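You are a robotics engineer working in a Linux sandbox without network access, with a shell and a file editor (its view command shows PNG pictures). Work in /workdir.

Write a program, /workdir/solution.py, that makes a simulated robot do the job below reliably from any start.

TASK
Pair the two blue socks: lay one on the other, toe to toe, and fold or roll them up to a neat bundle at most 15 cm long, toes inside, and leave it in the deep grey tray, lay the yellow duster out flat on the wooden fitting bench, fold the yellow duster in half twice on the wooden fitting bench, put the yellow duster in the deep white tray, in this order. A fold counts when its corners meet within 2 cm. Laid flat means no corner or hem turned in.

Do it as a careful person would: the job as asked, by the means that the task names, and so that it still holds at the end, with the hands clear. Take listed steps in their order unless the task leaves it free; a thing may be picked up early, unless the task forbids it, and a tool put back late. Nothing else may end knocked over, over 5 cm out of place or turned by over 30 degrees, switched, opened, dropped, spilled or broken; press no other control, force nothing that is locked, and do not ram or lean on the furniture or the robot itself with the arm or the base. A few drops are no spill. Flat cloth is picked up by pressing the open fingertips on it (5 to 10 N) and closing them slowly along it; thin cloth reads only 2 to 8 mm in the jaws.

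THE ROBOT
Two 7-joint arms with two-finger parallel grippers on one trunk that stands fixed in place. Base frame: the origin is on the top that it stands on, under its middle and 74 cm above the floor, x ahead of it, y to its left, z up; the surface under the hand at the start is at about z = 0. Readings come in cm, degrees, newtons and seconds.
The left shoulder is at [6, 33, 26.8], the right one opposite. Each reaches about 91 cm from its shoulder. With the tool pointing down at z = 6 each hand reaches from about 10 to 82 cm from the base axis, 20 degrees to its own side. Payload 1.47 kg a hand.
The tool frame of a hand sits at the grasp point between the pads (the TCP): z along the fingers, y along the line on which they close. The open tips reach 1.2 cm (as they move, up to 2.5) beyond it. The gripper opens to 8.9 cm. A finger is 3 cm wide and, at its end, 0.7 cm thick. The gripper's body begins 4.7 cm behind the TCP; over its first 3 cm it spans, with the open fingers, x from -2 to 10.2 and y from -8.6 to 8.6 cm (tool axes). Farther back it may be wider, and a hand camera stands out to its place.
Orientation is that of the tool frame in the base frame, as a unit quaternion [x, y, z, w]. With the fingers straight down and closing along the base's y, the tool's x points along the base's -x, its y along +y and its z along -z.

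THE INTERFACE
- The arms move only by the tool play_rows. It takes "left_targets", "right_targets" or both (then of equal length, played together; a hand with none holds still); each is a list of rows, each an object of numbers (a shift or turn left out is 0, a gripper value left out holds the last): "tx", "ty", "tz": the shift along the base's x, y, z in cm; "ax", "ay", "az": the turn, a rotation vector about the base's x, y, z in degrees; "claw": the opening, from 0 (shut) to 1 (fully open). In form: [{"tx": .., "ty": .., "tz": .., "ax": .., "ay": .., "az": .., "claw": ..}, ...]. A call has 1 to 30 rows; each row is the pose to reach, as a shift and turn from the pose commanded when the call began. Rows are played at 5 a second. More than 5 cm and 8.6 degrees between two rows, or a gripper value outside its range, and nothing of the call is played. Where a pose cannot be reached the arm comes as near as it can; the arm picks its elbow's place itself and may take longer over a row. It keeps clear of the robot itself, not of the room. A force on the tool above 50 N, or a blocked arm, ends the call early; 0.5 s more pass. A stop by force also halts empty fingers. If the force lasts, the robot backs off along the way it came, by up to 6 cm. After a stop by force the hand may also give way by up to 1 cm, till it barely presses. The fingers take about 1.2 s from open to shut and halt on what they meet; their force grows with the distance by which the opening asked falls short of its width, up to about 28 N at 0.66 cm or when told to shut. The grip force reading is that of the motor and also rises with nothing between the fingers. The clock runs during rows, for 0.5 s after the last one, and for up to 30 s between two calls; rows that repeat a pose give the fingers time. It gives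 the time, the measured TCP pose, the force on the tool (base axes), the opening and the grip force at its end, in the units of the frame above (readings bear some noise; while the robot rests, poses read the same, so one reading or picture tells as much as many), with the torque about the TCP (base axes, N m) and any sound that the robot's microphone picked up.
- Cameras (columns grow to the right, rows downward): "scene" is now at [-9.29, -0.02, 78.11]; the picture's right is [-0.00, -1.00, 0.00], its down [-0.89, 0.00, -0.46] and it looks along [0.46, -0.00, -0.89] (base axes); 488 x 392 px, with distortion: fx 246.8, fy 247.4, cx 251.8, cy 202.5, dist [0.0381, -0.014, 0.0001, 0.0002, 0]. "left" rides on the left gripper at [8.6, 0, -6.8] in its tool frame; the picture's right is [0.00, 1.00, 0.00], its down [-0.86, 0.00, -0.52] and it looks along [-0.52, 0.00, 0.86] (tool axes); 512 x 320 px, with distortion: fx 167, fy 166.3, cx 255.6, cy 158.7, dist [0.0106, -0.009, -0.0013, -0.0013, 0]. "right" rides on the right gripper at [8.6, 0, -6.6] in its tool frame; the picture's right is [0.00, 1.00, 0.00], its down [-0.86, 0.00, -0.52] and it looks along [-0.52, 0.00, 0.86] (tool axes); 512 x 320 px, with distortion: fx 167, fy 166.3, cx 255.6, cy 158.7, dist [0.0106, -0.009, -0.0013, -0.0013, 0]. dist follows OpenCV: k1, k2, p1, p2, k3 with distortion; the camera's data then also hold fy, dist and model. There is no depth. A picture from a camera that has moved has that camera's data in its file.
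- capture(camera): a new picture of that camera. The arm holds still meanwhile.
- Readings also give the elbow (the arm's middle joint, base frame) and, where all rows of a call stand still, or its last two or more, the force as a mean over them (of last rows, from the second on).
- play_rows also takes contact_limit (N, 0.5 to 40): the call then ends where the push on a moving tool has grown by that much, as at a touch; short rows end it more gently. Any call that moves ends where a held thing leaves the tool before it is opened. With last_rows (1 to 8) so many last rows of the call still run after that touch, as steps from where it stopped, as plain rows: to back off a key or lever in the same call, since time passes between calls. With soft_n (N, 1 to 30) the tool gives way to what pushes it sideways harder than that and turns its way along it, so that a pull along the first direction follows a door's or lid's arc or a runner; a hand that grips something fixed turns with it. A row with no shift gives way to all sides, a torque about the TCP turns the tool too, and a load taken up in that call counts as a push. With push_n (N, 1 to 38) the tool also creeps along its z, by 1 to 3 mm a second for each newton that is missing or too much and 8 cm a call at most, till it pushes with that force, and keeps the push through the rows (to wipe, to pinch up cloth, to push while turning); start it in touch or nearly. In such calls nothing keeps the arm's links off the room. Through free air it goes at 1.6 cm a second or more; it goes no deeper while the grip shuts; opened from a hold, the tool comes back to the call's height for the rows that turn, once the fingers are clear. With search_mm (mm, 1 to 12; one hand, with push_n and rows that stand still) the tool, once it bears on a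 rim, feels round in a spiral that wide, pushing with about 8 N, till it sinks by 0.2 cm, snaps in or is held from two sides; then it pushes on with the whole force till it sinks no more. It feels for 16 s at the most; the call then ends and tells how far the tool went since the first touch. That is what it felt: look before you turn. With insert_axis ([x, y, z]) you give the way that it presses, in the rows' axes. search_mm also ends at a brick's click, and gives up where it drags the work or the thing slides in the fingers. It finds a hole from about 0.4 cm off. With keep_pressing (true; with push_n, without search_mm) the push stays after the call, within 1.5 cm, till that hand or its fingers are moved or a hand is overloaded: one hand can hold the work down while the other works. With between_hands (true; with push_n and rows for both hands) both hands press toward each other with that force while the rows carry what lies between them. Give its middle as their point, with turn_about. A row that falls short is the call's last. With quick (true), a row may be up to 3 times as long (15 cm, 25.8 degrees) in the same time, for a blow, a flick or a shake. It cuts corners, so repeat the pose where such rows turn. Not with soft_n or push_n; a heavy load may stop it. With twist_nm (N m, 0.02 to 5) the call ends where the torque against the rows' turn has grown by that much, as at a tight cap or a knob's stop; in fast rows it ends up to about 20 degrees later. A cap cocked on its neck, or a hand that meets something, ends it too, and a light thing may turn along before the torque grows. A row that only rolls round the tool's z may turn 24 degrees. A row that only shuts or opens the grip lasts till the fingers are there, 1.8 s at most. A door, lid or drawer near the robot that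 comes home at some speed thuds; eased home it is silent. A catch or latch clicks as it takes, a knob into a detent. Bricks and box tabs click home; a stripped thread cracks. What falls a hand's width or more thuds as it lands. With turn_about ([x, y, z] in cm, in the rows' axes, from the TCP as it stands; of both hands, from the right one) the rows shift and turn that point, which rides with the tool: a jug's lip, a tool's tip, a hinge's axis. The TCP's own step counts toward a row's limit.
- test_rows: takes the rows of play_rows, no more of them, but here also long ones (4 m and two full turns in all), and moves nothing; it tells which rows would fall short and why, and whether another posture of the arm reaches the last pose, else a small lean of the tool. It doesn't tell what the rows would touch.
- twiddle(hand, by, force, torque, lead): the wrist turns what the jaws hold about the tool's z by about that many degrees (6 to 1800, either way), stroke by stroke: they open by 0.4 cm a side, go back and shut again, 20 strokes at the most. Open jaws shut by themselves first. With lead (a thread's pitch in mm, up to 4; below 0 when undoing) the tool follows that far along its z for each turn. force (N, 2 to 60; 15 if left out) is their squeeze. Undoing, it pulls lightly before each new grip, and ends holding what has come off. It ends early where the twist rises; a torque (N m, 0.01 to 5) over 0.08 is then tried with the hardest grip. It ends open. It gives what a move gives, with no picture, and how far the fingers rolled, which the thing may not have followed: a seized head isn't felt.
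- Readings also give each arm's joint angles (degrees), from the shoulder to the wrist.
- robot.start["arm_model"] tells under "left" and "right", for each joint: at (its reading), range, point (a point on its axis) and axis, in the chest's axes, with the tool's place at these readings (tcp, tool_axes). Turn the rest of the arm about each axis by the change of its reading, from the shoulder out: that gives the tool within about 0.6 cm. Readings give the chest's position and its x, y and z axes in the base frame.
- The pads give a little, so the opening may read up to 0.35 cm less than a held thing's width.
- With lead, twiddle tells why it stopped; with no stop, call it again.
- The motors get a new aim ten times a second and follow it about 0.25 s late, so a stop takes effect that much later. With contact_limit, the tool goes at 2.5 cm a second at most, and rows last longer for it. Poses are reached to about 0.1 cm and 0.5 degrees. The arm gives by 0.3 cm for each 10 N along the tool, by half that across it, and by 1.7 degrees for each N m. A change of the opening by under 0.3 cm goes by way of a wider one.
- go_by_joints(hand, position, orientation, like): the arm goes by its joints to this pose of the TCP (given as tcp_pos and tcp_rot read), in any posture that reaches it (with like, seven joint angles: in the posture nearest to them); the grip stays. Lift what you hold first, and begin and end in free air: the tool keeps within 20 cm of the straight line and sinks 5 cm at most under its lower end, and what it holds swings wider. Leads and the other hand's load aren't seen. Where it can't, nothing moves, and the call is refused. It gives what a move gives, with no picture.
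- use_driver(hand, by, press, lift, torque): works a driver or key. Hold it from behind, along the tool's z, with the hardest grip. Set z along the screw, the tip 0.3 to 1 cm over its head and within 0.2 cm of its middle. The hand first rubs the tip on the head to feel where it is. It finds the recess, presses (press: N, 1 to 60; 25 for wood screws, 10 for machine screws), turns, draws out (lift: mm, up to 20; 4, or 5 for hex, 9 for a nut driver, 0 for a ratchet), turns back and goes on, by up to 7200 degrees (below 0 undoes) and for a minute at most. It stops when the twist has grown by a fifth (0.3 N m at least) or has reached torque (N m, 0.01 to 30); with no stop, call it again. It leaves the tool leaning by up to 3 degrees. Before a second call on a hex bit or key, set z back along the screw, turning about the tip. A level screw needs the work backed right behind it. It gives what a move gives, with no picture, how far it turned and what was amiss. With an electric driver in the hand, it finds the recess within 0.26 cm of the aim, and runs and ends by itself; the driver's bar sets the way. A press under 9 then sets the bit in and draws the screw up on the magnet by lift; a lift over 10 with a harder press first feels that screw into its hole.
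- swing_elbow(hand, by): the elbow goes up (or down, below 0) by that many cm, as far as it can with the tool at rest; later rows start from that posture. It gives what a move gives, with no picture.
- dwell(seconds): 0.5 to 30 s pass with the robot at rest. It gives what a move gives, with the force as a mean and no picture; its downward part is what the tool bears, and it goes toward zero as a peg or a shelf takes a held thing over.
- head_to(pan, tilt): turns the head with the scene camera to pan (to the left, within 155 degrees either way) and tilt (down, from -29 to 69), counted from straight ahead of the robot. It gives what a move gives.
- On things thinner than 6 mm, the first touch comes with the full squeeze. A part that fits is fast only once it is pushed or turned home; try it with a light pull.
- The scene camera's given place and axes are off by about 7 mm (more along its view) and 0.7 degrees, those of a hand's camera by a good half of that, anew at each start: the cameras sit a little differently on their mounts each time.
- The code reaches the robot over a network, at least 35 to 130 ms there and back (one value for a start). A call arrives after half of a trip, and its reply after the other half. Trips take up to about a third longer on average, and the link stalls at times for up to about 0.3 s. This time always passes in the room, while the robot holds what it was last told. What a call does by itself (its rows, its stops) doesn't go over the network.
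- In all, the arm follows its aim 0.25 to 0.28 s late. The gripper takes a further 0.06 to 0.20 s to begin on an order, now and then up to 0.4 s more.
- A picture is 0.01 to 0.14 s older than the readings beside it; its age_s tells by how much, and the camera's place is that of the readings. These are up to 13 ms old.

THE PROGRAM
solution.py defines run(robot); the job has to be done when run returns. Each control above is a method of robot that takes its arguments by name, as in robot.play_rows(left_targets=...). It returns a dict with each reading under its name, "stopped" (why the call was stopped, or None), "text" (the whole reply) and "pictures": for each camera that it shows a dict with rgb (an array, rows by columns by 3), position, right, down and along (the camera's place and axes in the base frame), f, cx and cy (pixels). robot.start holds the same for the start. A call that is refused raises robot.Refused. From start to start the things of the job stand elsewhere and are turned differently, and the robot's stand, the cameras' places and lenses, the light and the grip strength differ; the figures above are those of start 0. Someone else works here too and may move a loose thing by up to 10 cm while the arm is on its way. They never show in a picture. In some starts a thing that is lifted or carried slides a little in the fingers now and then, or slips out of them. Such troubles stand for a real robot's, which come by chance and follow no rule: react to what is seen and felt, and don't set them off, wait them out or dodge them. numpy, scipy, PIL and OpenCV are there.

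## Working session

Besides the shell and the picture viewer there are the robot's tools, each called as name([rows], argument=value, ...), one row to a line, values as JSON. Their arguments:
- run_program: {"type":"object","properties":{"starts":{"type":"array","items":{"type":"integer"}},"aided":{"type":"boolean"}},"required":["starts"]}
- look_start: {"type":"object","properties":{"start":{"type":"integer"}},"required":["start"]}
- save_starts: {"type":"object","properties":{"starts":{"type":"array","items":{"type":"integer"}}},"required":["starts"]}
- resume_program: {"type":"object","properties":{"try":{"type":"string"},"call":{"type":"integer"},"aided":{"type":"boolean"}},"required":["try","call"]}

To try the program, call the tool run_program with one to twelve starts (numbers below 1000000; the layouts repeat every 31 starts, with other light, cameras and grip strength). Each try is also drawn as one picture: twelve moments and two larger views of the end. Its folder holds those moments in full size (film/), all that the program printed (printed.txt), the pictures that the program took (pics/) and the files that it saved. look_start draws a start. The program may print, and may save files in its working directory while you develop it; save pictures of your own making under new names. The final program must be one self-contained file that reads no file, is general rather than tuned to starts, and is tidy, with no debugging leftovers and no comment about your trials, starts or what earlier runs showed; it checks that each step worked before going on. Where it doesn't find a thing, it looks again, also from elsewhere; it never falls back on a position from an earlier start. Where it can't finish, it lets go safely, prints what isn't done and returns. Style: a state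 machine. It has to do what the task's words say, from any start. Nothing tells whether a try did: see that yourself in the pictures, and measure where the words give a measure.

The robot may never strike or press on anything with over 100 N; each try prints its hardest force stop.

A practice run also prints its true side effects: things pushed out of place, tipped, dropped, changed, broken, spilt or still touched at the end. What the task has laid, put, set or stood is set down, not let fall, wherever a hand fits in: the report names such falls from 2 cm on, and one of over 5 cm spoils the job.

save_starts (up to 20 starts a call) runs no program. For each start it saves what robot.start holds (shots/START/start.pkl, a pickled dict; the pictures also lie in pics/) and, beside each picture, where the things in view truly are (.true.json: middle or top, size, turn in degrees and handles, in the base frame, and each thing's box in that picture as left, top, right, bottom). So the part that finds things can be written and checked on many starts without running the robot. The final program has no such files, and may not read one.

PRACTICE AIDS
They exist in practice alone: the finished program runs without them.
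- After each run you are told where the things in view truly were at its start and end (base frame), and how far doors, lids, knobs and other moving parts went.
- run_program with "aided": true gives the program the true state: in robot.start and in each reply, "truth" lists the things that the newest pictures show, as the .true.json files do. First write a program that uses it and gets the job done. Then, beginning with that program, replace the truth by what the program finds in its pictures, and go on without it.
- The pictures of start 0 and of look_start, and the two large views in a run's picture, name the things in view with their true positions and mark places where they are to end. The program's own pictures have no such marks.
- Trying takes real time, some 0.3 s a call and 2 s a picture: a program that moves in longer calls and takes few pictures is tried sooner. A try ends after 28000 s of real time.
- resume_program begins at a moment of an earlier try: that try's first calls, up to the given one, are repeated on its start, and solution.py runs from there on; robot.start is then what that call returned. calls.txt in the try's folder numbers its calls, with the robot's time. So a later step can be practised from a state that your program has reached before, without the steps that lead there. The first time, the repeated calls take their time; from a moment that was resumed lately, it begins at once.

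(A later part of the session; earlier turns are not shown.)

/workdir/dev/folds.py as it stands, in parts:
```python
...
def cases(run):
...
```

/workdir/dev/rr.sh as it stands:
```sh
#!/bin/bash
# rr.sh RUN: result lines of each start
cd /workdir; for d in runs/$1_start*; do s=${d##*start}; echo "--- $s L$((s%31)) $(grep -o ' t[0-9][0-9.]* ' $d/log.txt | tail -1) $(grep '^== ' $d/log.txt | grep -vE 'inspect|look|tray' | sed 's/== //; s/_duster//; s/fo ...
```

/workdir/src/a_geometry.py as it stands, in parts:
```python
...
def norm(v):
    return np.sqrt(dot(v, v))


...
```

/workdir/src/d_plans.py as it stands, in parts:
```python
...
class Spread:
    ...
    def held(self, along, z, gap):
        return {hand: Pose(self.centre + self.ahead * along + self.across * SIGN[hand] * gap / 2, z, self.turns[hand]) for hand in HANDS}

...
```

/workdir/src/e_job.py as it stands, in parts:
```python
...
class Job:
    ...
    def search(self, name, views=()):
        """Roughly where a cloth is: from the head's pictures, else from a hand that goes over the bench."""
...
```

run_program(starts=[527,531,534,535,536,542,546,547,553,538,529,540], aided=true)

```text
start 527: the program ran to its end; ended at 210 s after 112 calls; force stops 0; side effects: none; picture: runs/038_start527/film.png
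truly, at the start (base frame, cm): blue sock middle [40.0, 58.6, 0.3], its own corners (two of the hem, then the upper outer ends) [[21.9, 63.0, 0.6], [39.4, 50.2, 0.2], [59.4, 60.1, 0.3], [55.7, 66.7, 0.6]], the middle of its top edge [37.2, 59.8, 0.2], 100% lying open; blue sock middle [40.0, 46.9, 0.3], its own corners (two of the hem, then the upper outer ends) [[21.9, 51.3, 0.6], [39.4, 38.5, 0.2], [59.4, 48.4, 0.3], [55.7, 55.0, 0.6]], the middle of its top edge [37.2, 48.1, 0.2], 100% lying open; yellow duster middle [56.2, 32.4, 1.9], its own corners [[65.4, 38.7, 1.5], [64.7, 28.0, 0.3], [45.4, 26.5, 0.5], [60.3, 42.5, 1.5]], 30% lying open; wooden fitting bench top [34.5, -0.5, 0.0], turned -90.0 degrees; deep white tray top [25.5, 9.8, 0.4], turned -34.0 degrees; deep white tray middle [25.5, 9.8, 2.3], turned -34.0 degrees; deep grey tray middle [7.2, 54.9, 2.3], turned -92.0 degrees
truly, at the end (base frame, cm): blue sock middle [40.0, 58.6, 0.3], its own corners (two of the hem, then the upper outer ends) [[21.9, 63.0, 0.6], [39.4, 50.2, 0.2], [59.4, 60.1, 0.3], [55.7, 66.7, 0.6]], the middle of its top edge [37.2, 59.8, 0.2], 100% lying open; blue sock middle [40.0, 46.9, 0.3], its own corners (two of the hem, then the upper outer ends) [[21.9, 51.3, 0.6], [39.4, 38.5, 0.2], [59.4, 48.4, 0.3], [55.7, 55.0, 0.6]], the middle of its top edge [37.2, 48.1, 0.2], 100% lying open; yellow duster middle [25.8, 9.8, 1.7], its own corners [[34.2, 10.3, 0.7], [35.9, 10.7, 1.5], [36.1, 11.4, 0.8], [33.5, 13.4, 0.7]], 28% lying open; wooden fitting bench top [34.5, -0.5, 0.0], turned -90.0 degrees; deep white tray top [25.5, 9.8, 0.4], turned -34.0 degrees; deep white tray middle [25.5, 9.8, 2.3], turned -34.0 degrees; deep grey tray middle [7.2, 54.9, 2.3], turned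 -92.0 degrees
The job is done.

start 531: the program ran to its end; ended at 216 s after 114 calls; force stops 0; side effects: none; picture: runs/038_start531/film.png
truly, at the start (base frame, cm): blue sock middle [40.0, 58.6, 0.3], its own corners (two of the hem, then the upper outer ends) [[21.9, 63.0, 0.6], [39.4, 50.2, 0.2], [59.4, 60.1, 0.3], [55.7, 66.7, 0.6]], the middle of its top edge [37.2, 59.8, 0.2], 100% lying open; blue sock middle [40.0, 46.9, 0.3], its own corners (two of the hem, then the upper outer ends) [[21.9, 51.3, 0.6], [39.4, 38.5, 0.2], [59.4, 48.4, 0.3], [55.7, 55.0, 0.6]], the middle of its top edge [37.2, 48.1, 0.2], 100% lying open; yellow duster middle [56.2, 32.4, 1.9], its own corners [[65.4, 38.7, 1.5], [64.7, 28.0, 0.3], [45.4, 26.5, 0.5], [60.3, 42.5, 1.5]], 30% lying open; wooden fitting bench top [34.5, -0.5, 0.0], turned -90.0 degrees; deep white tray top [21.3, 16.4, 0.4], turned 8.0 degrees; deep white tray middle [21.3, 16.4, 2.3], turned 8.0 degrees
truly, at the end (base frame, cm): blue sock middle [40.0, 58.6, 0.3], its own corners (two of the hem, then the upper outer ends) [[21.9, 63.0, 0.6], [39.4, 50.2, 0.2], [59.4, 60.1, 0.3], [55.7, 66.7, 0.6]], the middle of its top edge [37.2, 59.8, 0.2], 100% lying open; blue sock middle [40.0, 46.9, 0.3], its own corners (two of the hem, then the upper outer ends) [[21.9, 51.3, 0.6], [39.4, 38.5, 0.2], [59.4, 48.4, 0.3], [55.7, 55.0, 0.6]], the middle of its top edge [37.2, 48.1, 0.2], 100% lying open; yellow duster middle [22.4, 15.9, 1.7], its own corners [[27.0, 25.5, 0.7], [26.5, 22.5, 1.0], [30.1, 21.7, 0.8], [28.1, 23.5, 1.4]], 30% lying open; wooden fitting bench top [34.5, -0.5, 0.0], turned -90.0 degrees; deep white tray top [21.3, 16.4, 0.4], turned 8.0 degrees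; deep white tray middle [21.3, 16.4, 2.3], turned 8.0 degrees
The job is done.

start 534: the program ran to its end; ended at 237 s after 118 calls; force stops 0; side effects: none; picture: runs/038_start534/film.png
truly, at the start (base frame, cm): blue sock middle [40.0, 58.7, 0.3], its own corners (two of the hem, then the upper outer ends) [[21.9, 63.0, 0.6], [39.3, 50.2, 0.2], [59.4, 60.1, 0.3], [55.6, 66.7, 0.6]], the middle of its top edge [37.2, 59.8, 0.2], 100% lying open; blue sock middle [40.0, 47.0, 0.3], its own corners (two of the hem, then the upper outer ends) [[21.9, 51.3, 0.6], [39.3, 38.5, 0.2], [59.4, 48.4, 0.3], [55.6, 55.0, 0.6]], the middle of its top edge [37.2, 48.1, 0.2], 100% lying open; yellow duster middle [56.2, 32.5, 1.9], its own corners [[65.4, 38.7, 1.5], [64.6, 28.0, 0.3], [45.4, 26.5, 0.5], [60.3, 42.5, 1.5]], 30% lying open; wooden fitting bench top [34.5, -0.5, 0.0], turned -90.0 degrees; deep white tray top [16.4, 13.0, 0.4], turned 88.0 degrees; deep white tray middle [16.4, 13.0, 2.3], turned 88.0 degrees; deep grey tray middle [11.6, 51.8, 2.3], turned -89.0 degrees
truly, at the end (base frame, cm): deep grey tray top [11.6, 51.8, 0.4], turned -89.0 degrees; blue sock middle [40.0, 58.7, 0.3], its own corners (two of the hem, then the upper outer ends) [[21.9, 63.0, 0.6], [39.3, 50.2, 0.2], [59.4, 60.1, 0.3], [55.6, 66.7, 0.6]], the middle of its top edge [37.2, 59.8, 0.2], 100% lying open; blue sock middle [40.0, 47.0, 0.3], its own corners (two of the hem, then the upper outer ends) [[21.9, 51.3, 0.6], [39.3, 38.5, 0.2], [59.4, 48.4, 0.3], [55.6, 55.0, 0.6]], the middle of its top edge [37.2, 48.1, 0.2], 100% lying open; yellow duster middle [17.1, 12.6, 1.7], its own corners [[21.2, 4.0, 0.7], [23.3, 5.2, 2.4], [24.8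, 5.8, 0.7], [22.9, 6.6, 0.7]], 29% lying open; wooden fitting bench top [34.5, -0.5, 0.0], turned -90.0 degrees; deep white tray top [16.4, 13.0, 0.4], turned 88.0 degrees; deep grey tray middle [11.6, 51.8, 2.3], turned -89.0 degrees; deep white tray middle [16.4, 13.0, 2.3], turned 88.0 degrees
The job is done.

start 535: the program ran to its end; ended at 196 s after 104 calls; force stops 0; side effects: none; picture: runs/038_start535/film.png
truly, at the start (base frame, cm): blue sock middle [40.0, 58.7, 0.3], its own corners (two of the hem, then the upper outer ends) [[21.9, 63.0, 0.6], [39.3, 50.2, 0.2], [59.4, 60.1, 0.3], [55.6, 66.7, 0.6]], the middle of its top edge [37.2, 59.8, 0.2], 100% lying open; blue sock middle [40.0, 47.0, 0.3], its own corners (two of the hem, then the upper outer ends) [[21.9, 51.3, 0.6], [39.3, 38.5, 0.2], [59.4, 48.4, 0.3], [55.6, 55.0, 0.6]], the middle of its top edge [37.2, 48.1, 0.2], 100% lying open; yellow duster middle [56.2, 32.5, 1.9], its own corners [[65.4, 38.7, 1.5], [64.6, 28.0, 0.3], [45.4, 26.5, 0.5], [60.3, 42.5, 1.5]], 30% lying open; wooden fitting bench top [34.5, -0.5, 0.0], turned -90.0 degrees; deep white tray top [23.6, 15.4, 0.4], turned -98.0 degrees; deep white tray middle [23.6, 15.4, 2.3], turned -98.0 degrees; deep grey tray middle [9.8, 53.5, 2.3], turned -98.0 degrees
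truly, at the end (base frame, cm): blue sock middle [40.0, 58.7, 0.3], its own corners (two of the hem, then the upper outer ends) [[21.9, 63.0, 0.6], [39.3, 50.2, 0.2], [59.4, 60.1, 0.3], [55.6, 66.7, 0.6]], the middle of its top edge [37.2, 59.8, 0.2], 100% lying open; blue sock middle [40.0, 47.0, 0.3], its own corners (two of the hem, then the upper outer ends) [[21.9, 51.3, 0.6], [39.3, 38.5, 0.2], [59.4, 48.4, 0.3], [55.6, 55.0, 0.6]], the middle of its top edge [37.2, 48.1, 0.2], 100% lying open; yellow duster middle [23.4, 15.2, 1.6], its own corners [[31.7, 7.8, 0.7], [28.8, 9.6, 1.2], [28.2, 9.5, 0.7], [28.4, 6.5, 0.7]], 30% lying open; wooden fitting bench top [34.5, -0.5, 0.0], turned -90.0 degrees; deep white tray top [23.6, 15.4, 0.4], turned -98.0 degrees; deep grey tray middle [9.8, 53.5, 2.3], turned -98.0 degrees; deep white tray middle [23.6, 15.4, 2.3], turned -98.0 degrees
The job is done.

start 536: the program ran to its end; ended at 216 s after 113 calls; force stops 0; side effects: none; picture: runs/038_start536/film.png
truly, at the start (base frame, cm): blue sock middle [40.0, 58.7, 0.3], its own corners (two of the hem, then the upper outer ends) [[21.9, 63.0, 0.6], [39.3, 50.2, 0.2], [59.4, 60.1, 0.3], [55.6, 66.7, 0.6]], the middle of its top edge [37.2, 59.8, 0.2], 100% lying open; blue sock middle [40.0, 47.0, 0.3], its own corners (two of the hem, then the upper outer ends) [[21.9, 51.3, 0.6], [39.3, 38.5, 0.2], [59.4, 48.4, 0.3], [55.6, 55.0, 0.6]], the middle of its top edge [37.2, 48.1, 0.2], 100% lying open; yellow duster middle [56.2, 32.5, 1.9], its own corners [[65.4, 38.7, 1.5], [64.6, 28.0, 0.3], [45.4, 26.5, 0.5], [60.3, 42.5, 1.5]], 30% lying open; wooden fitting bench top [34.5, -0.5, 0.0], turned -90.0 degrees; deep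 white tray top [24.0, 18.1, 0.4], turned -77.0 degrees; deep white tray middle [24.0, 18.1, 2.3], turned -77.0 degrees; deep grey tray middle [8.5, 52.5, 2.3], turned -78.0 degrees
truly, at the end (base frame, cm): blue sock middle [40.0, 58.7, 0.3], its own corners (two of the hem, then the upper outer ends) [[21.9, 63.0, 0.6], [39.3, 50.2, 0.2], [59.4, 60.1, 0.3], [55.6, 66.7, 0.6]], the middle of its top edge [37.2, 59.8, 0.2], 100% lying open; blue sock middle [40.0, 47.0, 0.3], its own corners (two of the hem, then the upper outer ends) [[21.9, 51.3, 0.6], [39.3, 38.5, 0.2], [59.4, 48.4, 0.3], [55.6, 55.0, 0.6]], the middle of its top edge [37.2, 48.1, 0.2], 100% lying open; yellow duster middle [23.7, 17.5, 1.6], its own corners [[33.2, 12.3, 0.7], [30.8, 13.7, 0.8], [29.5, 10.3, 0.7], [31.1, 11.3, 1.1]], 30% lying open; wooden fitting bench top [34.5, -0.5, 0.0], turned -90.0 degrees; deep white tray top [24.0, 18.1, 0.4], turned -77.0 degrees; deep white tray middle [24.0, 18.1, 2.3], turned -77.0 degrees
The job is done.

start 542: the program ran to its end; ended at 210 s after 111 calls; force stops 0; side effects: none; picture: runs/038_start542/film.png
truly, at the start (base frame, cm): blue sock middle [40.0, 58.7, 0.3], its own corners (two of the hem, then the upper outer ends) [[21.9, 63.0, 0.6], [39.3, 50.2, 0.2], [59.4, 60.1, 0.3], [55.6, 66.7, 0.6]], the middle of its top edge [37.2, 59.8, 0.2], 100% lying open; blue sock middle [40.0, 47.0, 0.3], its own corners (two of the hem, then the upper outer ends) [[21.9, 51.3, 0.6], [39.3, 38.5, 0.2], [59.4, 48.4, 0.3], [55.6, 55.0, 0.6]], the middle of its top edge [37.2, 48.1, 0.2], 100% lying open; yellow duster middle [56.2, 32.5, 1.9], its own corners [[65.4, 38.7, 1.5], [64.6, 28.0, 0.3], [45.4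, 26.5, 0.5], [60.3, 42.5, 1.5]], 30% lying open; wooden fitting bench top [34.5, -0.5, 0.0], turned -90.0 degrees; deep white tray top [28.8, 19.9, 0.4], turned -138.0 degrees; deep grey tray middle [8.9, 53.7, 2.3], turned -94.0 degrees; deep white tray middle [28.8, 19.9, 2.3], turned -138.0 degrees
truly, at the end (base frame, cm): blue sock middle [40.0, 58.7, 0.3], its own corners (two of the hem, then the upper outer ends) [[21.9, 63.0, 0.6], [39.3, 50.2, 0.2], [59.4, 60.1, 0.3], [55.6, 66.7, 0.6]], the middle of its top edge [37.2, 59.8, 0.2], 100% lying open; blue sock middle [40.0, 47.0, 0.3], its own corners (two of the hem, then the upper outer ends) [[21.9, 51.3, 0.6], [39.3, 38.5, 0.2], [59.4, 48.4, 0.3], [55.6, 55.0, 0.6]], the middle of its top edge [37.2, 48.1, 0.2], 100% lying open; yellow duster middle [29.0, 19.4, 1.7], its own corners [[39.8, 20.1, 0.7], [37.2, 19.2, 1.0], [36.4, 18.2, 0.7], [39.2, 17.8, 1.6]], 30% lying open; wooden fitting bench top [34.5, -0.5, 0.0], turned -90.0 degrees; deep white tray top [28.8, 19.9, 0.4], turned -138.0 degrees; deep grey tray middle [8.9, 53.7, 2.3], turned -94.0 degrees; deep white tray middle [28.8, 19.9, 2.3], turned -138.0 degrees
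The job is done.

start 546: the program ran to its end; ended at 220 s after 113 calls; force stops 0; side effects: none; picture: runs/038_start546/film.png
truly, at the start (base frame, cm): blue sock middle [40.0, 58.7, 0.3], its own corners (two of the hem, then the upper outer ends) [[21.9, 63.0, 0.6], [39.3, 50.2, 0.2], [59.4, 60.1, 0.3], [55.6, 66.7, 0.6]], the middle of its top edge [37.2, 59.8, 0.2], 100% lying open; blue sock middle [40.0, 47.0, 0.3], its own corners (two of the hem, then the upper outer ends) [[21.9, 51.3, 0.6], [39.3, 38.5, 0.2], [59.4, 48.4, 0.3], [55.6, 55.0, 0.6]], the middle of its top edge [37.2, 48.1, 0.2], 100% lying open; yellow duster middle [56.2, 32.5, 1.9], its own corners [[65.4, 38.7, 1.5], [64.6, 28.0, 0.3], [45.4, 26.5, 0.5], [60.3, 42.5, 1.5]], 30% lying open; wooden fitting bench top [34.5, -0.5, 0.0], turned -90.0 degrees; deep white tray top [30.3, 21.4, 0.4], turned -123.0 degrees; deep white tray middle [30.3, 21.4, 2.3], turned -123.0 degrees; deep grey tray middle [6.7, 53.6, 2.3], turned -86.0 degrees
truly, at the end (base frame, cm): blue sock middle [40.0, 58.7, 0.3], its own corners (two of the hem, then the upper outer ends) [[21.9, 63.0, 0.6], [39.3, 50.2, 0.2], [59.4, 60.1, 0.3], [55.6, 66.7, 0.6]], the middle of its top edge [37.2, 59.8, 0.2], 100% lying open; blue sock middle [40.0, 47.0, 0.3], its own corners (two of the hem, then the upper outer ends) [[21.9, 51.3, 0.6], [39.3, 38.5, 0.2], [59.4, 48.4, 0.3], [55.6, 55.0, 0.6]], the middle of its top edge [37.2, 48.1, 0.2], 100% lying open; yellow duster middle [30.1, 21.3, 1.7], its own corners [[31.8, 10.7, 0.7], [33.2, 13.2, 1.2], [32.0, 13.7, 0.7], [29.8, 11.5, 1.0]], 29% lying open; wooden fitting bench top [34.5, -0.5, 0.0], turned -90.0 degrees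; deep white tray top [30.3, 21.4, 0.4], turned -123.0 degrees; deep white tray middle [30.3, 21.4, 2.3], turned -123.0 degrees
The job is done.

start 547: the program ran to its end; ended at 222 s after 105 calls; force stops 0; side effects: none; picture: runs/038_start547/film.png
truly, at the start (base frame, cm): blue sock middle [40.0, 58.6, 0.3], its own corners (two of the hem, then the upper outer ends) [[21.9, 63.0, 0.6], [39.4, 50.2, 0.2], [59.4, 60.1, 0.3], [55.7, 66.7, 0.6]], the middle of its top edge [37.2, 59.8, 0.2], 100% lying open; blue sock middle [40.0, 46.9, 0.3], its own corners (two of the hem, then the upper outer ends) [[21.9, 51.3, 0.6], [39.4, 38.5, 0.2], [59.4, 48.4, 0.3], [55.7, 55.0, 0.6]], the middle of its top edge [37.2, 48.1, 0.2], 100% lying open; yellow duster middle [56.2, 32.4, 1.9], its own corners [[65.4, 38.7, 1.5], [64.7, 28.0, 0.3], [45.4, 26.5, 0.5], [60.3, 42.5, 1.5]], 30% lying open; wooden fitting bench top [34.5, -0.5, 0.0], turned -90.0 degrees; deep white tray top [18.0, 14.5, 0.4], turned 97.0 degrees; deep grey tray middle [7.3, 52.1, 2.3], turned -81.0 degrees; deep white tray middle [18.0, 14.5, 2.3], turned 97.0 degrees
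truly, at the end (base frame, cm): blue sock middle [40.0, 58.6, 0.3], its own corners (two of the hem, then the upper outer ends) [[21.9, 63.0, 0.6], [39.4, 50.2, 0.2], [59.4, 60.1, 0.3], [55.7, 66.7, 0.6]], the middle of its top edge [37.2, 59.8, 0.2], 100% lying open; blue sock middle [40.0, 46.9, 0.3], its own corners (two of the hem, then the upper outer ends) [[21.9, 51.3, 0.6], [39.4, 38.5, 0.2], [59.4, 48.4, 0.3], [55.7, 55.0, 0.6]], the middle of its top edge [37.2, 48.1, 0.2], 100% lying open; yellow duster middle [17.3, 13.8, 1.7], its own corners [[25.6, 6.7, 0.7], [23.6, 8.8, 0.9], [22.4, 8.3, 0.7], [23.6, 5.9, 1.1]], 29% lying open; wooden fitting bench top [34.5, -0.5, 0.0], turned -90.0 degrees; deep white tray top [18.0, 14.5, 0.4], turned 97.0 degrees; deep grey tray middle [7.3, 52.1, 2.3], turned -81.0 degrees; deep white tray middle [18.0, 14.5, 2.3], turned 97.0 degrees
The job is done.

start 553: the program ran to its end; ended at 217 s after 111 calls; force stops 0; side effects: none; picture: runs/038_start553/film.png
truly, at the start (base frame, cm): blue sock middle [40.0, 58.7, 0.3], its own corners (two of the hem, then the upper outer ends) [[21.9, 63.0, 0.6], [39.3, 50.2, 0.2], [59.4, 60.1, 0.3], [55.6, 66.7, 0.6]], the middle of its top edge [37.2, 59.8, 0.2], 100% lying open; blue sock middle [40.0, 47.0, 0.3], its own corners (two of the hem, then the upper outer ends) [[21.9, 51.3, 0.6], [39.3, 38.5, 0.2], [59.4, 48.4, 0.3], [55.6, 55.0, 0.6]], the middle of its top edge [37.2, 48.1, 0.2], 100% lying open; yellow duster middle [56.2, 32.5, 1.9], its own corners [[65.4, 38.7, 1.5], [64.6, 28.0, 0.3], [45.4, 26.5, 0.5], [60.3, 42.5, 1.5]], 30% lying open; wooden fitting bench top [34.5, -0.5, 0.0], turned -90.0 degrees; deep white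 tray top [24.3, 13.0, 0.4], turned 130.0 degrees; deep white tray middle [24.3, 13.0, 2.3], turned 130.0 degrees; deep grey tray middle [9.2, 50.0, 2.3], turned 179.0 degrees
truly, at the end (base frame, cm): blue sock middle [40.0, 58.7, 0.3], its own corners (two of the hem, then the upper outer ends) [[21.9, 63.0, 0.6], [39.3, 50.2, 0.2], [59.4, 60.1, 0.3], [55.6, 66.7, 0.6]], the middle of its top edge [37.2, 59.8, 0.2], 100% lying open; blue sock middle [40.0, 47.0, 0.3], its own corners (two of the hem, then the upper outer ends) [[21.9, 51.3, 0.6], [39.3, 38.5, 0.2], [59.4, 48.4, 0.3], [55.6, 55.0, 0.6]], the middle of its top edge [37.2, 48.1, 0.2], 100% lying open; yellow duster middle [22.8, 13.8, 1.9], its own corners [[34.1, 12.4, 0.7], [30.0, 14.4, 1.3], [27.2, 15.3, 0.7], [32.9, 10.5, 0.9]], 30% lying open; wooden fitting bench top [34.5, -0.5, 0.0], turned -90.0 degrees; deep white tray top [24.3, 13.0, 0.4], turned 130.0 degrees; deep grey tray middle [9.2, 50.0, 2.3], turned 179.0 degrees; deep white tray middle [24.3, 13.0, 2.3], turned 130.0 degrees
The job is done.

start 538: the program ran to its end; ended at 266 s after 128 calls; force stops 0; side effects: none; picture: runs/038_start538/film.png
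truly, at the start (base frame, cm): blue sock middle [40.0, 58.6, 0.3], its own corners (two of the hem, then the upper outer ends) [[21.9, 63.0, 0.6], [39.4, 50.2, 0.2], [59.4, 60.1, 0.3], [55.7, 66.7, 0.6]], the middle of its top edge [37.2, 59.8, 0.2], 100% lying open; blue sock middle [40.0, 46.9, 0.3], its own corners (two of the hem, then the upper outer ends) [[21.9, 51.3, 0.6], [39.4, 38.5, 0.2], [59.4, 48.4, 0.3], [55.7, 55.0, 0.6]], the middle of its top edge [37.2, 48.1, 0.2], 100% lying open; yellow duster middle [56.2, 32.4, 1.9], its own corners [[65.4, 38.7, 1.5], [64.7, 28.0, 0.3], [45.4, 26.5, 0.5], [60.3, 42.5, 1.5]], 30% lying open; wooden fitting bench top [34.5, -0.5, 0.0], turned -90.0 degrees; deep white tray top [22.3, 17.4, 0.4], turned -98.0 degrees; deep white tray middle [22.3, 17.4, 2.3], turned -98.0 degrees; deep grey tray middle [8.3, 51.4, 2.3], turned -90.0 degrees
truly, at the end (base frame, cm): blue sock middle [40.0, 58.6, 0.3], its own corners (two of the hem, then the upper outer ends) [[21.9, 63.0, 0.6], [39.4, 50.2, 0.2], [59.4, 60.1, 0.3], [55.7, 66.7, 0.6]], the middle of its top edge [37.2, 59.8, 0.2], 100% lying open; blue sock middle [40.0, 46.9, 0.3], its own corners (two of the hem, then the upper outer ends) [[21.9, 51.3, 0.6], [39.4, 38.5, 0.2], [59.4, 48.4, 0.3], [55.7, 55.0, 0.6]], the middle of its top edge [37.2, 48.1, 0.2], 100% lying open; yellow duster middle [23.6, 18.0, 1.7], its own corners [[27.7, 8.8, 0.7], [28.2, 9.1, 2.3], [30.9, 12.3, 1.0], [26.9, 10.3, 0.7]], 30% lying open; wooden fitting bench top [34.5, -0.5, 0.0], turned -90.0 degrees; deep white tray top [22.3, 17.4, 0.4], turned -98.0 degrees; deep grey tray middle [8.3, 51.4, 2.3], turned -90.0 degrees; deep white tray middle [22.3, 17.4, 2.3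], turned -98.0 degrees
The job is done.

start 529: the program ran to its end; ended at 282 s after 143 calls; force stops 0; side effects: none; picture: runs/038_start529/film.png
truly, at the start (base frame, cm): blue sock middle [34.9, 83.7, 0.3], its own corners (two of the hem, then the upper outer ends) [[16.9, 88.0, 0.6], [34.3, 75.2, 0.2], [54.4, 85.1, 0.3], [50.6, 91.7, 0.6]], the middle of its top edge [32.2, 84.8, 0.2], 100% lying open; blue sock middle [35.0, 72.0, 0.3], its own corners (two of the hem, then the upper outer ends) [[16.9, 76.3, 0.6], [34.3, 63.5, 0.2], [54.4, 73.4, 0.3], [50.6, 80.0, 0.6]], the middle of its top edge [32.2, 73.1, 0.2], 100% lying open; yellow duster middle [51.2, 57.5, 1.9], its own corners [[60.4, 63.7, 1.5], [59.6, 53.0, 0.3], [40.4, 51.5, 0.5], [55.3, 67.5, 1.5]], 30% lying open; wooden fitting bench top [29.5, 24.5, 0.0], turned -90.0 degrees; deep white tray middle [6.8, 52.7, 2.3], turned 172.0 degrees
truly, at the end (base frame, cm): blue sock middle [34.9, 83.7, 0.3], its own corners (two of the hem, then the upper outer ends) [[16.9, 88.0, 0.6], [34.3, 75.2, 0.2], [54.4, 85.1, 0.3], [50.6, 91.7, 0.6]], the middle of its top edge [32.2, 84.8, 0.2], 100% lying open; blue sock middle [35.0, 72.0, 0.3], its own corners (two of the hem, then the upper outer ends) [[16.9, 76.3, 0.6], [34.3, 63.5, 0.2], [54.4, 73.4, 0.3], [50.6, 80.0, 0.6]], the middle of its top edge [32.2, 73.1, 0.2], 100% lying open; yellow duster middle [6.8, 52.2, 1.7], its own corners [[10.2, 44.5, 0.9], [10.0, 42.7, 2.1], [13.0, 44.4, 3.0], [12.2, 45.3, 0.8]], 29% lying open; wooden fitting bench top [29.5, 24.5, 0.0], turned -90.0 degrees; deep white tray top [6.8, 52.7, 0.4], turned 172.0 degrees; deep white tray middle [6.8, 52.7, 2.3], turned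 172.0 degrees; deep grey tray middle [1.9, 79.2, 2.3], turned -87.0 degrees
The job is done.

start 540: the program ran to its end; ended at 305 s after 160 calls; force stops 0; side effects: none; picture: runs/038_start540/film.png
truly, at the start (base frame, cm): deep grey tray top [5.0, 79.0, 0.4], turned -86.0 degrees; blue sock middle [35.0, 83.6, 0.3], its own corners (two of the hem, then the upper outer ends) [[16.9, 88.0, 0.6], [34.4, 75.2, 0.2], [54.4, 85.1, 0.3], [50.7, 91.7, 0.6]], the middle of its top edge [32.2, 84.8, 0.2], 100% lying open; blue sock middle [35.0, 71.9, 0.3], its own corners (two of the hem, then the upper outer ends) [[16.9, 76.3, 0.6], [34.4, 63.5, 0.2], [54.4, 73.4, 0.3], [50.7, 80.0, 0.6]], the middle of its top edge [32.2, 73.1, 0.2], 100% lying open; yellow duster middle [51.2, 57.4, 1.9], its own corners [[60.4, 63.7, 1.5], [59.7, 53.0, 0.3], [40.4, 51.5, 0.5], [55.3, 67.5, 1.5]], 30% lying open; wooden fitting bench top [29.5, 24.5, 0.0], turned -90.0 degrees; deep white tray middle [6.0, 50.8, 2.3], turned -98.0 degrees
truly, at the end (base frame, cm): deep grey tray top [5.0, 79.0, 0.4], turned -86.0 degrees; yellow duster middle [6.1, 50.5, 1.7], its own corners [[-1.7, 57.1, 1.8], [0.1, 56.2, 0.7], [2.0, 57.9, 0.7], [-0.8, 58.6, 1.1]], 29% lying open; wooden fitting bench top [29.5, 24.5, 0.0], turned -90.0 degrees; deep white tray top [6.0, 50.8, 0.4], turned -98.0 degrees; deep white tray middle [6.0, 50.8, 2.3], turned -98.0 degrees; deep grey tray middle [5.0, 79.0, 2.3], turned -86.0 degrees
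The job is done.
```

```bash
cd /workdir; dev/rr.sh 038 | sed 's/size.*//'
```

```text
--- 527 L0  t210.1  drag spread half quarter jog jog stow check3 
R f2 S m2.4 u 1.6,1.8,1.9 v -1.2,1.1,1.2 z 0.3,0.4,0.4,1.9 top 3.3 
R jog side u 0.6 m2.6 u 1.5,1.1,1.0 v -1.3,1.1,1.2 z 0.3,0.5,0.5,1.9 top 3.3 
R jog side v 0.6 m2.4 u 1.4,1.1,0.9 v -1.1,1.1,1.2 z 0.3,0.5,0.3,1.8 top 3.3 
R stow lay0 m3.6 u 2.1,2.0,1.3 v -2.3,0.9,1.2 z 0.7,0.7,0.8,1.5 top 3.9 
--- 529 L2  t281.5  drag spread half quarter jog jog stow check3 
R f2 S m3.3 u 0.6,3.1,1.0 v -0.2,-0.3,2.2 z 0.3,0.7,0.5,2.0 top 2.9 
R jog back u 1.5 m3.4 u 0.3,2.8,0.5 v -0.2,-0.1,2.4 z 0.3,0.7,0.3,1.8 top 3.0 
R jog back v 1.5 m2.9 u 0.4,2.6,0.6 v -0.4,-0.4,1.7 z 0.3,0.7,0.3,1.8 top 3.1 
R stow lay1 m3.4 u 1.3,3.1,0.7 v -1.7,-1.5,1.0 z 0.8,0.9,2.1,3.0 top 4.1 
--- 531 L4  t216.4  drag spread half quarter jog jog stow check3 
R f2 S m3.2 u -2.1,-2.8,-1.6 v -1.8,-1.5,0.8 z 0.3,0.7,0.3,0.9 top 3.3 
R jog side u 4.0 m2.7 u -1.9,-2.3,-1.4 v -1.5,-1.2,1.2 z 0.3,0.8,0.3,1.6 top 3.2 
R jog side v 4.0 m2.6 u -1.7,-2.3,-1.5 v -1.5,-1.2,0.9 z 0.3,0.8,0.3,1.2 top 3.2 
R stow lay1 m4.9 u -2.9,-4.3,-2.2 v -1.0,2.4,0.7 z 0.7,1.0,0.8,1.4 top 4.7 
--- 534 L7  t236.6  drag spread half quarter jog jog stow check3 
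R f2 S m2.3 u 1.0,1.8,0.8 v -0.3,1.4,1.3 z 0.3,0.7,0.6,2.4 top 3.4 
R jog back u 0.6 m2.3 u 0.6,1.7,0.6 v -0.5,1.5,1.5 z 0.3,0.6,0.6,2.4 top 3.4 
R jog back v 0.6 m2.3 u 0.7,1.6,0.5 v -0.6,1.5,1.4 z 0.3,0.3,0.3,1.9 top 3.5 
R stow lay2 m4.0 u 1.4,3.4,2.0 v -2.8,-2.2,-1.4 z 0.7,0.7,0.7,2.4 top 4.1 
--- 535 L8  t195.9  drag spread half quarter jog stow check3 
R f2 S m4.2 u -2.6,-3.5,-1.7 v -2.0,-2.3,0.5 z 0.3,0.7,0.3,0.8 top 3.3 
R jog vee u 0.6 m3.7 u -2.5,-3.3,-1.8 v -1.4,-1.6,1.2 z 0.3,0.7,0.3,0.4 top 3.3 
R stow lay0 m3.9 u -3.0,-3.6,-3.2 v -1.6,-1.5,1.5 z 0.7,1.2,0.7,0.7 top 4.2 
--- 536 L9  t215.7  drag spread half quarter jog jog stow check3 
R f2 S m3.1 u -1.3,-2.3,-1.7 v 0.5,-2.0,-2.2 z 0.3,0.7,0.3,0.8 top 3.5 
R jog side v 0.6 m2.9 u -1.4,-2.4,-1.8 v 0.5,-1.6,-1.9 z 0.3,0.6,0.3,0.8 top 3.4 
R jog side u 0.6 m2.9 u -2.3,-2.5,-1.9 v 0.6,-1.5,-1.7 z 0.3,0.3,0.3,0.8 top 3.4 
R stow lay1 m4.2 u -2.2,-4.0,-2.1 v 0.6,1.3,-1.8 z 0.7,1.1,0.7,0.8 top 4.3 
--- 538 L11  t265.5  drag spread spread half quarter jog stow check3 
R f2 L m2.3 u 0.9,1.9,1.7 v -0.3,1.4,1.2 z 0.3,0.6,0.6,2.4 top 3.1 
R jog vee u 1.5 m2.0 u 0.9,1.6,1.5 v -0.4,1.2,1.2 z 0.3,0.5,0.4,2.3 top 3.0 
R stow lay0 m4.7 u 2.7,4.0,3.6 v -3.6,-2.5,-2.1 z 1.0,0.7,0.7,2.3 top 4.4 
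--- 540 L13  t304.6  drag spread spread half quarter jog jog stow check3 
R f2 S m3.0 u 1.2,2.9,1.1 v -0.6,0.7,0.7 z 0.3,0.7,1.0,2.0 top 3.1 
R jog side u 1.5 m2.6 u 1.0,2.6,1.0 v -0.7,0.5,0.8 z 0.3,0.8,0.3,2.1 top 3.1 
R jog side v 1.5 m2.7 u 0.9,2.7,1.0 v -0.7,0.2,0.8 z 0.3,0.8,1.2,2.1 top 3.2 
R stow lay2 m3.8 u 1.8,2.4,0.8 v -1.8,1.0,1.8 z 0.7,0.7,1.1,1.8 top 3.6 
--- 542 L15  t209.9  drag spread half quarter jog jog stow check3 
R f2 S m3.1 u 0.5,3.0,1.7 v -0.2,0.9,1.1 z 0.3,0.8,0.5,1.6 top 2.9 
R jog side u 4.0 m2.9 u 0.4,2.8,1.4 v -0.3,0.7,1.0 z 0.3,0.8,0.3,1.7 top 3.0 
R jog side v 4.0 m2.9 u 0.4,2.9,1.3 v -0.3,0.3,0.7 z 0.3,0.7,0.3,1.6 top 2.9 
R stow lay2 m3.9 u 1.3,3.8,1.8 v -0.2,0.8,2.2 z 0.7,1.0,0.7,1.6 top 4.0 
--- 546 L19  t220.2  drag spread half quarter jog jog stow check3 
R f2 S m2.4 u 0.7,1.1,-0.2 v 0.2,2.1,2.1 z 0.3,0.9,0.4,1.1 top 3.4 
R jog back u 4.0 m2.5 u 0.6,0.7,-0.7 v 0.1,2.0,2.3 z 0.3,0.9,0.4,1.0 top 3.4 
R jog back v 4.0 m2.4 u 0.8,1.0,-0.5 v 0.1,1.8,2.1 z 0.3,0.9,0.3,0.8 top 3.3 
R stow lay0 m3.8 u 1.3,1.6,-0.4 v -0.3,2.5,3.1 z 0.7,1.2,0.7,1.0 top 3.9 
--- 547 L20  t222.1  drag spread half quarter jog stow check3 
R f2 S m3.5 u -2.3,-3.0,-1.4 v -1.6,-1.7,0.4 z 0.3,0.8,0.3,0.9 top 3.4 
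R jog vee u 4.0 m2.6 u -2.0,-2.4,-1.4 v -1.3,-1.0,0.8 z 0.3,0.8,0.3,0.8 top 3.5 
R stow lay1 m3.6 u -2.0,-3.2,-2.0 v -2.1,-1.6,0.8 z 0.7,0.9,0.7,1.1 top 4.1 
--- 553 L26  t216.6  drag spread half quarter jog jog stow check3 
R f2 S m3.9 u -2.0,-3.1,-1.9 v -1.7,-2.4,0.1 z 0.3,0.6,0.3,1.1 top 3.2 
R jog side u 0.6 m3.7 u -2.1,-3.0,-1.8 v -1.8,-2.2,0.3 z 0.3,0.7,0.3,1.3 top 3.2 
R jog side v 0.6 m3.6 u -2.1,-3.0,-1.9 v -1.7,-2.0,0.3 z 0.3,0.8,0.3,1.2 top 3.1 
R stow lay2 m7.5 u -2.0,-3.6,-2.1 v -4.1,-6.5,0.8 z 0.7,1.3,0.7,0.9 top 3.8 
```

```bash
cd /workdir; cat dev/folds.py dev/stows.py; cat dev/v_corner.py
```

```text
import sys,glob,re,ast,numpy as np
np.set_printoptions(precision=1,suppress=True,linewidth=200)
def blocks(d):
    out=[]
    for b in open(d+'/log.txt').read().split('\n== ')[1:]:
        T=[np.array(ast.literal_eval(m)) for m in re.findall(r'T yell (\[\[.*\]\])',b)]
        out.append((b.split('\n')[0].strip(),T,b))
    return out
def cases(run):
    for d in sorted(glob.glob(f'/workdir/runs/{run}_start*')):
        try: B=blocks(d)
        except Exception: continue
        var=re.search(r'VAR (.*)',open(d+'/log.txt').read()); names=[b[0] for b in B]
        for i,n in enumerate(names):
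            if n=='fold_in_quarter' and i+1<len(B) and B[i+1][1] and B[i][1] and 'SETBACK' not in B[i][2]:
                h=[k for k in range(i) if names[k]=='fold_in_half']
                if not h or not B[h[-1]][1]: continue
                c0,c1,c2=B[h[-1]][1][0],B[i][1][0],B[i+1][1][-1]
                mv=np.linalg.norm(c1[:,:2]-c0[:,:2],axis=1)>10; mv2=np.linalg.norm(c2[:,:2]-c1[:,:2],axis=1)>10
                try: o=[np.nonzero(k)[0][0] for k in(~mv&~mv2,mv&~mv2,mv&mv2,~mv&mv2)]
                except IndexError: continue
                u=c0[o[0],:2]-c0[o[3],:2]; v=c0[o[0],:2]-c0[o[1],:2]; kind='S' if np.hypot(*v)>np.hypot(*u) else 'L'
                A=np.array([u/np.hypot(*u),v/np.hypot(*v)]).T
                yield d,kind,o,A,c0,c1,c2,(var.group(1) if var else ''),B,i
if __name__=='__main__':
  for run in sys.argv[1:]:
    for d,kind,o,A,c0,c1,c2,var,B,i in cases(run):
        P=lambda c:(c[o,:2]-c[o[0],:2])@A; p1,p2=P(c1),P(c2); m=np.linalg.norm(p2[:,None]-p2,axis=-1).max(); f=lambda a:' '.join('%4.1f'%x for x in a)
        rel=re.search(r"'REL': (\d)",var)
        print(d[14:17],d.split('start')[1],kind,'R'+(rel.group(1) if rel else '0'),'L1mv',f((c1[o[0],:2]-c0[o[0],:2])@A),'|',f((c2[o[0],:2]-c1[o[0],:2])@A),'F1',f(p1[1]),f((p1[2]-p1[3])*[-1,1]),'| F2 u',f(p2[1:,0]),'v',f(p2[1:,1]),'z4 %.1f m %.1f'%(c2[o[3],2],m))
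exec(open('/workdir/dev/folds.py').read().split("if __name__")[0])
f=lambda a:' '.join('%4.1f'%x for x in np.ravel(a))
for run in sys.argv[1:]:
    for d,kind,o,A,c0,c1,c2,var,B,i in cases(run):
        js=[j for j in range(i+1,min(i+5,len(B)-1)) if B[j][0]=='stow_duster']
        if not js or not B[js[0]+1][1] or 'SETBACK' in B[js[0]][2]: continue
        j=js[0]; T=B[j][1]; L=B[j][2].split('\n'); k=[n for n,l in enumerate(L) if l.startswith('HELD')][0]
        pos=lambda l:np.array(ast.literal_eval(re.search(r' [lr] (\[[^\]]*\])',l).group(1)))
        P=[pos(l) for l in L[k:] if 'play_rows' in l or 'go_by' in l]; held=pos(L[k-1]); v=P[-2][:2]-P[-3][:2]; v/=-np.hypot(*v); u=np.array([v[1],-v[0]])*np.sign(np.linalg.det(A)); A2=np.array([u,v]).T
        rel=lambda c,A:((c[o,:2]-c[o[0],:2])@A)[1:].T
        g=lambda c,p,A:(c[o,:2]-p[:2])@A
        print(d[-3:],kind,L[k][5:],'before u',f(rel(c2,A)[0]),'v',f(rel(c2,A)[1]),'L1',f(g(c2,held,A)[0]),'| held u',f(rel(T[1],A)[0]),'v',f(rel(T[1],A)[1]),'L1',f(g(T[1],held,A)[0]))
        print('      hang z',f(T[2][o,2]-P[-4][2]),'| laid u',f(rel(T[-2],A2)[0]),'v',f(rel(T[-2],A2)[1]),'L1',f(g(T[-2],P[-3],A2)[0]),'| end u',f(rel(B[j+1][1][-1],A2)[0]),'v',f(rel(B[j+1][1][-1],A2)[1]))
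exec(open('/workdir/dev/t1.py').read())
import os,re,ast
# v_corner.py cols start...: enlarged loose corner of the quarter, with true corners
cols=int(sys.argv[1]); ims=[]; run=os.environ.get('R','*'); pat=os.environ.get('P','*inspect_duster2*')
for s in sys.argv[2:]:
    for f in views(s,pat,run)[:int(os.environ.get('N',1))]:
        v=pv(f); n=int(os.path.basename(f)[:3]); L=open(os.path.dirname(f)+'/../log.txt').read()
        m=re.search(r'\[%d\] capture.*\n(?:.*T blue.*\n)*\s+T yell (\[\[.*\]\])'%n,L)
        if not m: continue
        c=np.array(ast.literal_eval(m.group(1))); half=float(os.environ.get('H',6)); cell=float(os.environ.get('C',0.045)); ctr=(c[:,:2].max(0)+c[:,:2].min(0))/2
        g=Grid(ctr,half,cell); col,seen=v.from_above(g,1.2); im=np.ascontiguousarray(np.clip((col-60)*1.6,0,255).astype(np.uint8)[::-1,::-1])
        def px(p):
            p=v.position+(p-v.position)*(v.position[2]-1.2)/(v.position[2]-p[2]); return tuple(int(x) for x in (im.shape[0]-1-(p[:2]-g.origin)/cell)[::-1])
        for i,p in enumerate(c[np.argsort(c[:,2])]): cv2.circle(im,px(p),1,[(255,0,0),(0,160,0),(0,0,255),(0,0,0)][i],-1)
        text(im,f'{s} {n} h{v.position[2]:.0f}'); ims.append(im)
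tile(ims,cols)
```

```bash
cd /workdir; cat > dev/stages.py <<'E'
exec(open('/workdir/dev/folds.py').read().split("if __name__")[0])
f=lambda a:' '.join('%4.1f'%x for x in np.ravel(a))
for run in sys.argv[1:]:
    for d,kind,o,A,c0,c1,c2,var,B,i in cases(run):
        M=lambda c:np.linalg.norm(c[:,None,:2]-c[:,:2],axis=-1).max()
        def line(tag,c,A): p=((c[o,:2]-c[o[0],:2])@A)[1:].T; return f'{tag} u{f(p[0])} v{f(p[1])} z{f(c[o,2])} m{M(c):.1f}'
        p1=(c1[o,:2]-c1[o[0],:2])@A; print(d[-3:],kind,'F1',f(p1[1]),f((p1[2]-p1[3])*[-1,1]),'|',line('F2',c2,A)); last=c2
        for j in range(i+2,len(B)):
            n,T,b=B[j]
            if n in('jog','nudge') and T: print(' '*26,'|',line('J ',T[-1],A),'L1',f((T[-1][o[0],:2]-last[o[0],:2])@A),*re.findall(r'JOG (.*)',b)); last=T[-1]
            elif n=='stow_duster' and j+1<len(B) and B[j+1][1] and 'SETBACK' not in b:
                L=b.split('\n'); k=[n for n,l in enumerate(L) if l.startswith('HELD')][0]
                pos=lambda l:np.array(ast.literal_eval(re.search(r' [lr] (\[[^\]]*\])',l).group(1)))
                P=[pos(l) for l in L[k:] if 'play_rows' in l or 'go_by' in l]; held=pos(L[k-1]); v=P[-2][:2]-P[-3][:2]; v/=-np.hypot(*v); u=np.array([v[1],-v[0]])*np.sign(np.linalg.det(A)); A2=np.array([u,v]).T
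                e=B[j+1][1][-1]; print(' '*26,'|',line('ST',e,A2),'from jaws',f(((last[o,:2]-held[:2])@A).T),'>',f(((e[o,:2]-P[-3][:2])@A2).T),*re.findall(r"'LAY': (\d)",var))
            elif n.startswith('peel'): break
E
python dev/stages.py 038
```

```text
527 S F1  1.4 -1.0 -1.7  0.9 | F2 u 1.6  1.7  1.8 v-1.1  1.3  1.4 z 0.3  0.4  0.4  1.9 m2.4
                           | J  u 1.6  1.0  0.9 v-1.2  1.3  1.4 z 0.3  0.5  0.5  1.9 m2.6 L1 -0.3 -0.0 side u 0.6 right way 3.9 rim 8.3
                           | J  u 1.5  1.0  0.9 v-1.0  1.3  1.3 z 0.3  0.5  0.3  1.8 m2.4 L1  0.1 -1.4 side v 0.6 right way 3.8 rim 24.8
                           | ST u 2.2  2.0  1.3 v-2.3  1.0  1.2 z 0.7  0.7  0.8  1.5 m3.6 from jaws  4.8  6.4  5.8  5.7 11.0 10.1 12.3 12.4 >  5.3  7.5  7.3  6.6 10.1  7.7 11.0 11.2 0
529 S F1  0.6 -0.3 -0.9 -1.4 | F2 u 0.6  3.1  0.9 v-0.1 -0.1  2.2 z 0.3  0.7  0.5  2.0 m3.3
                           | J  u 0.4  2.8  0.4 v-0.2  0.1  2.4 z 0.3  0.7  0.3  1.8 m3.4 L1 -1.6  0.2 back u 1.5 left way 5.5 rim 22.0
                           | J  u 0.4  2.6  0.6 v-0.4 -0.2  1.7 z 0.3  0.7  0.3  1.8 m2.9 L1 -0.1 -0.2 back v 1.5 right way 5.6 rim 37.8
                           | ST u 1.0  2.9  0.8 v-1.9 -1.9  0.9 z 0.8  0.9  2.1  3.0 m3.4 from jaws  3.9  4.4  6.5  4.5 11.3 10.9 11.1 13.0 >  7.1  8.1 10.0  7.9  9.5  7.6  7.6 10.4 1
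531 S F1  0.7  0.1 -1.1 -0.0 | F2 u 0.8  2.3  0.6 v-0.0  2.2  2.6 z 0.3  0.7  0.3  0.9 m3.2
                           | J  u 0.5  1.9  0.3 v-0.1  1.8  2.5 z 0.3  0.8  0.3  1.6 m2.7 L1 -0.4 -0.1 side u 4.0 right way 4.2 rim 49.5
                           | J  u 0.6  1.9  0.3 v-0.1  1.8  2.2 z 0.3  0.8  0.3  1.2 m2.6 L1  0.3 -1.7 side v 4.0 right way 4.9 rim 36.8
                           | ST u 1.2  4.1  2.0 v-3.5 -2.6 -1.8 z 0.8  1.0  0.7  1.4 m4.9 from jaws  2.1  2.7  4.0  2.3 11.5 11.3 13.3 13.7 >  4.3  5.5  8.4  6.3 12.8  9.4 10.2 11.1 1
534 S F1  0.8 -0.2 -0.9  0.4 | F2 u 1.0  1.6  0.6 v-0.2  1.6  1.4 z 0.3  0.7  0.6  2.4 m2.3
                           | J  u 0.7  1.5  0.4 v-0.4  1.7  1.6 z 0.3  0.6  0.6  2.4 m2.3 L1 -0.7  0.1 back u 0.6 left way 4.5 rim 30.9
                           | J  u 0.8  1.4  0.3 v-0.5  1.7  1.4 z 0.3  0.3  0.3  1.9 m2.3 L1  0.1 -0.2 back v 0.6 left way 4.8 rim 35.2
                           | ST u 1.5  3.5  2.0 v-2.7 -2.0 -1.3 z 0.7  0.7  0.7  2.4 m4.0 from jaws  3.9  4.7  5.3  4.2 11.2 10.7 12.9 12.6 >  4.7  6.3  8.2  6.7 12.0  9.3 10.0 10.7 2
535 S F1  0.8  0.5 -0.9  0.3 | F2 u 0.9  2.8  1.0 v 0.5  3.1  3.1 z 0.3  0.7  0.3  0.8 m4.2
                           | J  u 0.8  2.8  0.7 v 0.5  2.5  3.2 z 0.3  0.7  0.3  0.4 m3.7 L1 -0.9 -2.4 vee u 0.6 right way 6.1 rim 35.9
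                           | ST u 0.6  3.7  0.7 v-0.2  1.1  2.9 z 0.7  1.2  0.7  0.7 m3.9 from jaws  2.6  3.4  5.4  3.3 10.8 11.3 13.3 14.0 >  5.7  6.2  9.4  6.4  8.7  8.5  9.8 11.7 0
536 S F1  0.5  0.1 -1.1  0.4 | F2 u 0.6  1.9  0.5 v-0.0  2.5  2.6 z 0.3  0.8  0.3  0.7 m3.1
                           | J  u 0.6  2.1  0.6 v-0.2  2.1  2.3 z 0.3  0.8  0.3  0.6 m2.9 L1  0.3 -1.8 side v 0.6 right way 4.8 rim 36.9
                           | J  u 0.6  2.2 -0.2 v-0.2  1.9  2.1 z 0.3  0.8  0.3  0.3 m2.9 L1 -0.5 -0.2 side u 0.6 right way 4.0 rim 49.5
                           | ST u 2.1  4.1  1.8 v-3.0 -1.0 -0.6 z 0.7  0.8  0.7  1.1 m4.2 from jaws  3.6  4.3  5.8  3.4 11.2 11.1 13.2 13.3 >  3.2  5.3  7.3  5.0 12.6  9.6 11.6 12.0 1
538 L F1  0.8 -0.2 -1.3  0.8 | F2 u 1.0  1.7  1.5 v-0.2  1.6  1.4 z 0.3  0.6  0.6  2.4 m2.3
                           | J  u 0.9  1.5  1.4 v-0.3  1.4  1.3 z 0.3  0.5  0.4  2.3 m2.0 L1 -1.5 -1.8 vee u 1.5 right way 5.4 rim 36.6
                           | ST u 2.5  3.9  3.5 v-3.7 -2.8 -2.3 z 1.0  0.7  0.7  2.3 m4.7 from jaws  4.2  5.1  5.6  5.6 10.3 10.0 11.7 11.6 >  4.1  6.6  8.0  7.6 11.5  7.8  8.8  9.2 0
540 S F1  1.1 -0.8 -1.1  0.1 | F2 u 1.2  2.9  1.1 v-0.5  0.9  0.8 z 0.3  0.7  1.0  2.0 m3.0
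                           | J  u 1.0  2.5  1.0 v-0.7  0.6  0.8 z 0.3  0.8  0.3  2.1 m2.6 L1 -0.7 -0.1 side u 1.5 left way 4.4 rim 42.8
                           | J  u 0.9  2.7  1.0 v-0.7  0.4  0.8 z 0.3  0.8  1.2  2.1 m2.7 L1  0.1 -0.9 side v 1.5 right way 3.5 rim 42.3
                           | ST u 2.0  2.2  0.6 v-1.6  1.2  1.9 z 0.7  0.7  1.1  1.8 m3.8 from jaws  4.3  5.2  7.0  5.3 11.0 10.3 11.3 11.8 >  3.9  5.9  6.2  4.5  9.4  7.8 10.6 11.3 2
542 S F1  0.4 -0.1 -0.8  0.3 | F2 u 0.5  2.9  1.6 v-0.1  1.1  1.2 z 0.3  0.8  0.5  1.6 m3.1
                           | J  u 0.5  2.7  1.3 v-0.3  0.9  1.1 z 0.3  0.8  0.3  1.7 m2.9 L1 -0.7 -0.1 side u 4.0 right way 4.6 rim 47.4
                           | J  u 0.5  2.9  1.2 v-0.3  0.6  0.8 z 0.3  0.7  0.3  1.6 m2.9 L1  0.0 -0.9 side v 4.0 right way 3.9 rim 36.4
                           | ST u 1.3  3.8  1.8 v-0.2  0.9  2.2 z 0.7  1.0  0.7  1.6 m3.9 from jaws  4.2  4.6  7.0  5.4 11.1 10.8 11.7 11.9 >  4.5  5.8  8.3  6.3  8.8  8.6  9.7 11.0 2
546 S F1  0.6  0.4 -1.1  0.2 | F2 u 0.6  0.8 -0.6 v 0.4  2.3  2.1 z 0.3  0.9  0.4  1.1 m2.4
                           | J  u 0.6  0.4 -1.0 v 0.2  2.1  2.1 z 0.3  0.9  0.4  1.0 m2.5 L1 -1.0  0.1 back u 4.0 right way 4.1 rim 44.8
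                           | J  u 0.8  0.7 -0.8 v 0.3  1.9  2.0 z 0.3  0.9  0.3  0.8 m2.4 L1  0.1 -0.5 back v 4.0 right way 5.1 rim 43.5
                           | ST u 1.3  1.5 -0.7 v-0.2  2.6  3.0 z 0.7  1.2  0.7  1.0 m3.8 from jaws  3.6  4.5  4.3  2.8 11.1 11.4 13.0 13.1 >  5.6  6.9  7.1  5.0  8.9  8.7 11.6 12.0 0
547 S F1  0.7  0.1 -1.0  0.3 | F2 u 0.7  2.8  1.4 v 0.3  2.1  2.3 z 0.3  0.8  0.3  0.9 m3.5
                           | J  u 0.4  2.2  0.7 v-0.2  1.4  2.0 z 0.3  0.8  0.3  0.8 m2.6 L1 -1.3 -1.8 vee u 4.0 right way 5.7 rim 37.1
                           | ST u 1.2  3.0  0.9 v-0.4  1.9  2.5 z 0.7  0.9  0.7  1.1 m3.6 from jaws  3.8  4.2  6.1  4.6 11.0 10.8 12.4 13.0 >  3.5  4.8  6.6  4.5  9.8  9.4 11.7 12.3 1
553 S F1  1.0  0.6 -1.1  0.8 | F2 u 1.0  2.8  0.9 v 0.8  2.8  2.6 z 0.3  0.6  0.3  1.1 m3.9
                           | J  u 0.9  2.7  0.9 v 0.5  2.6  2.6 z 0.3  0.7  0.3  1.3 m3.7 L1 -0.3  0.1 side u 0.6 right way 4.3 rim 43.8
                           | J  u 0.8  2.7  0.8 v 0.5  2.4  2.5 z 0.3  0.8  0.3  1.2 m3.6 L1  0.4 -1.6 side v 0.6 right way 4.2 rim 29.6
                           | ST u 1.3  2.8  0.6 v 2.6  7.0  7.4 z 0.7  1.3  0.7  0.9 m7.5 from jaws  3.6  4.4  6.3  4.4 10.6 11.0 13.0 13.0 >  3.2  4.6  6.0  3.8  4.1  6.8 11.1 11.6 2
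```

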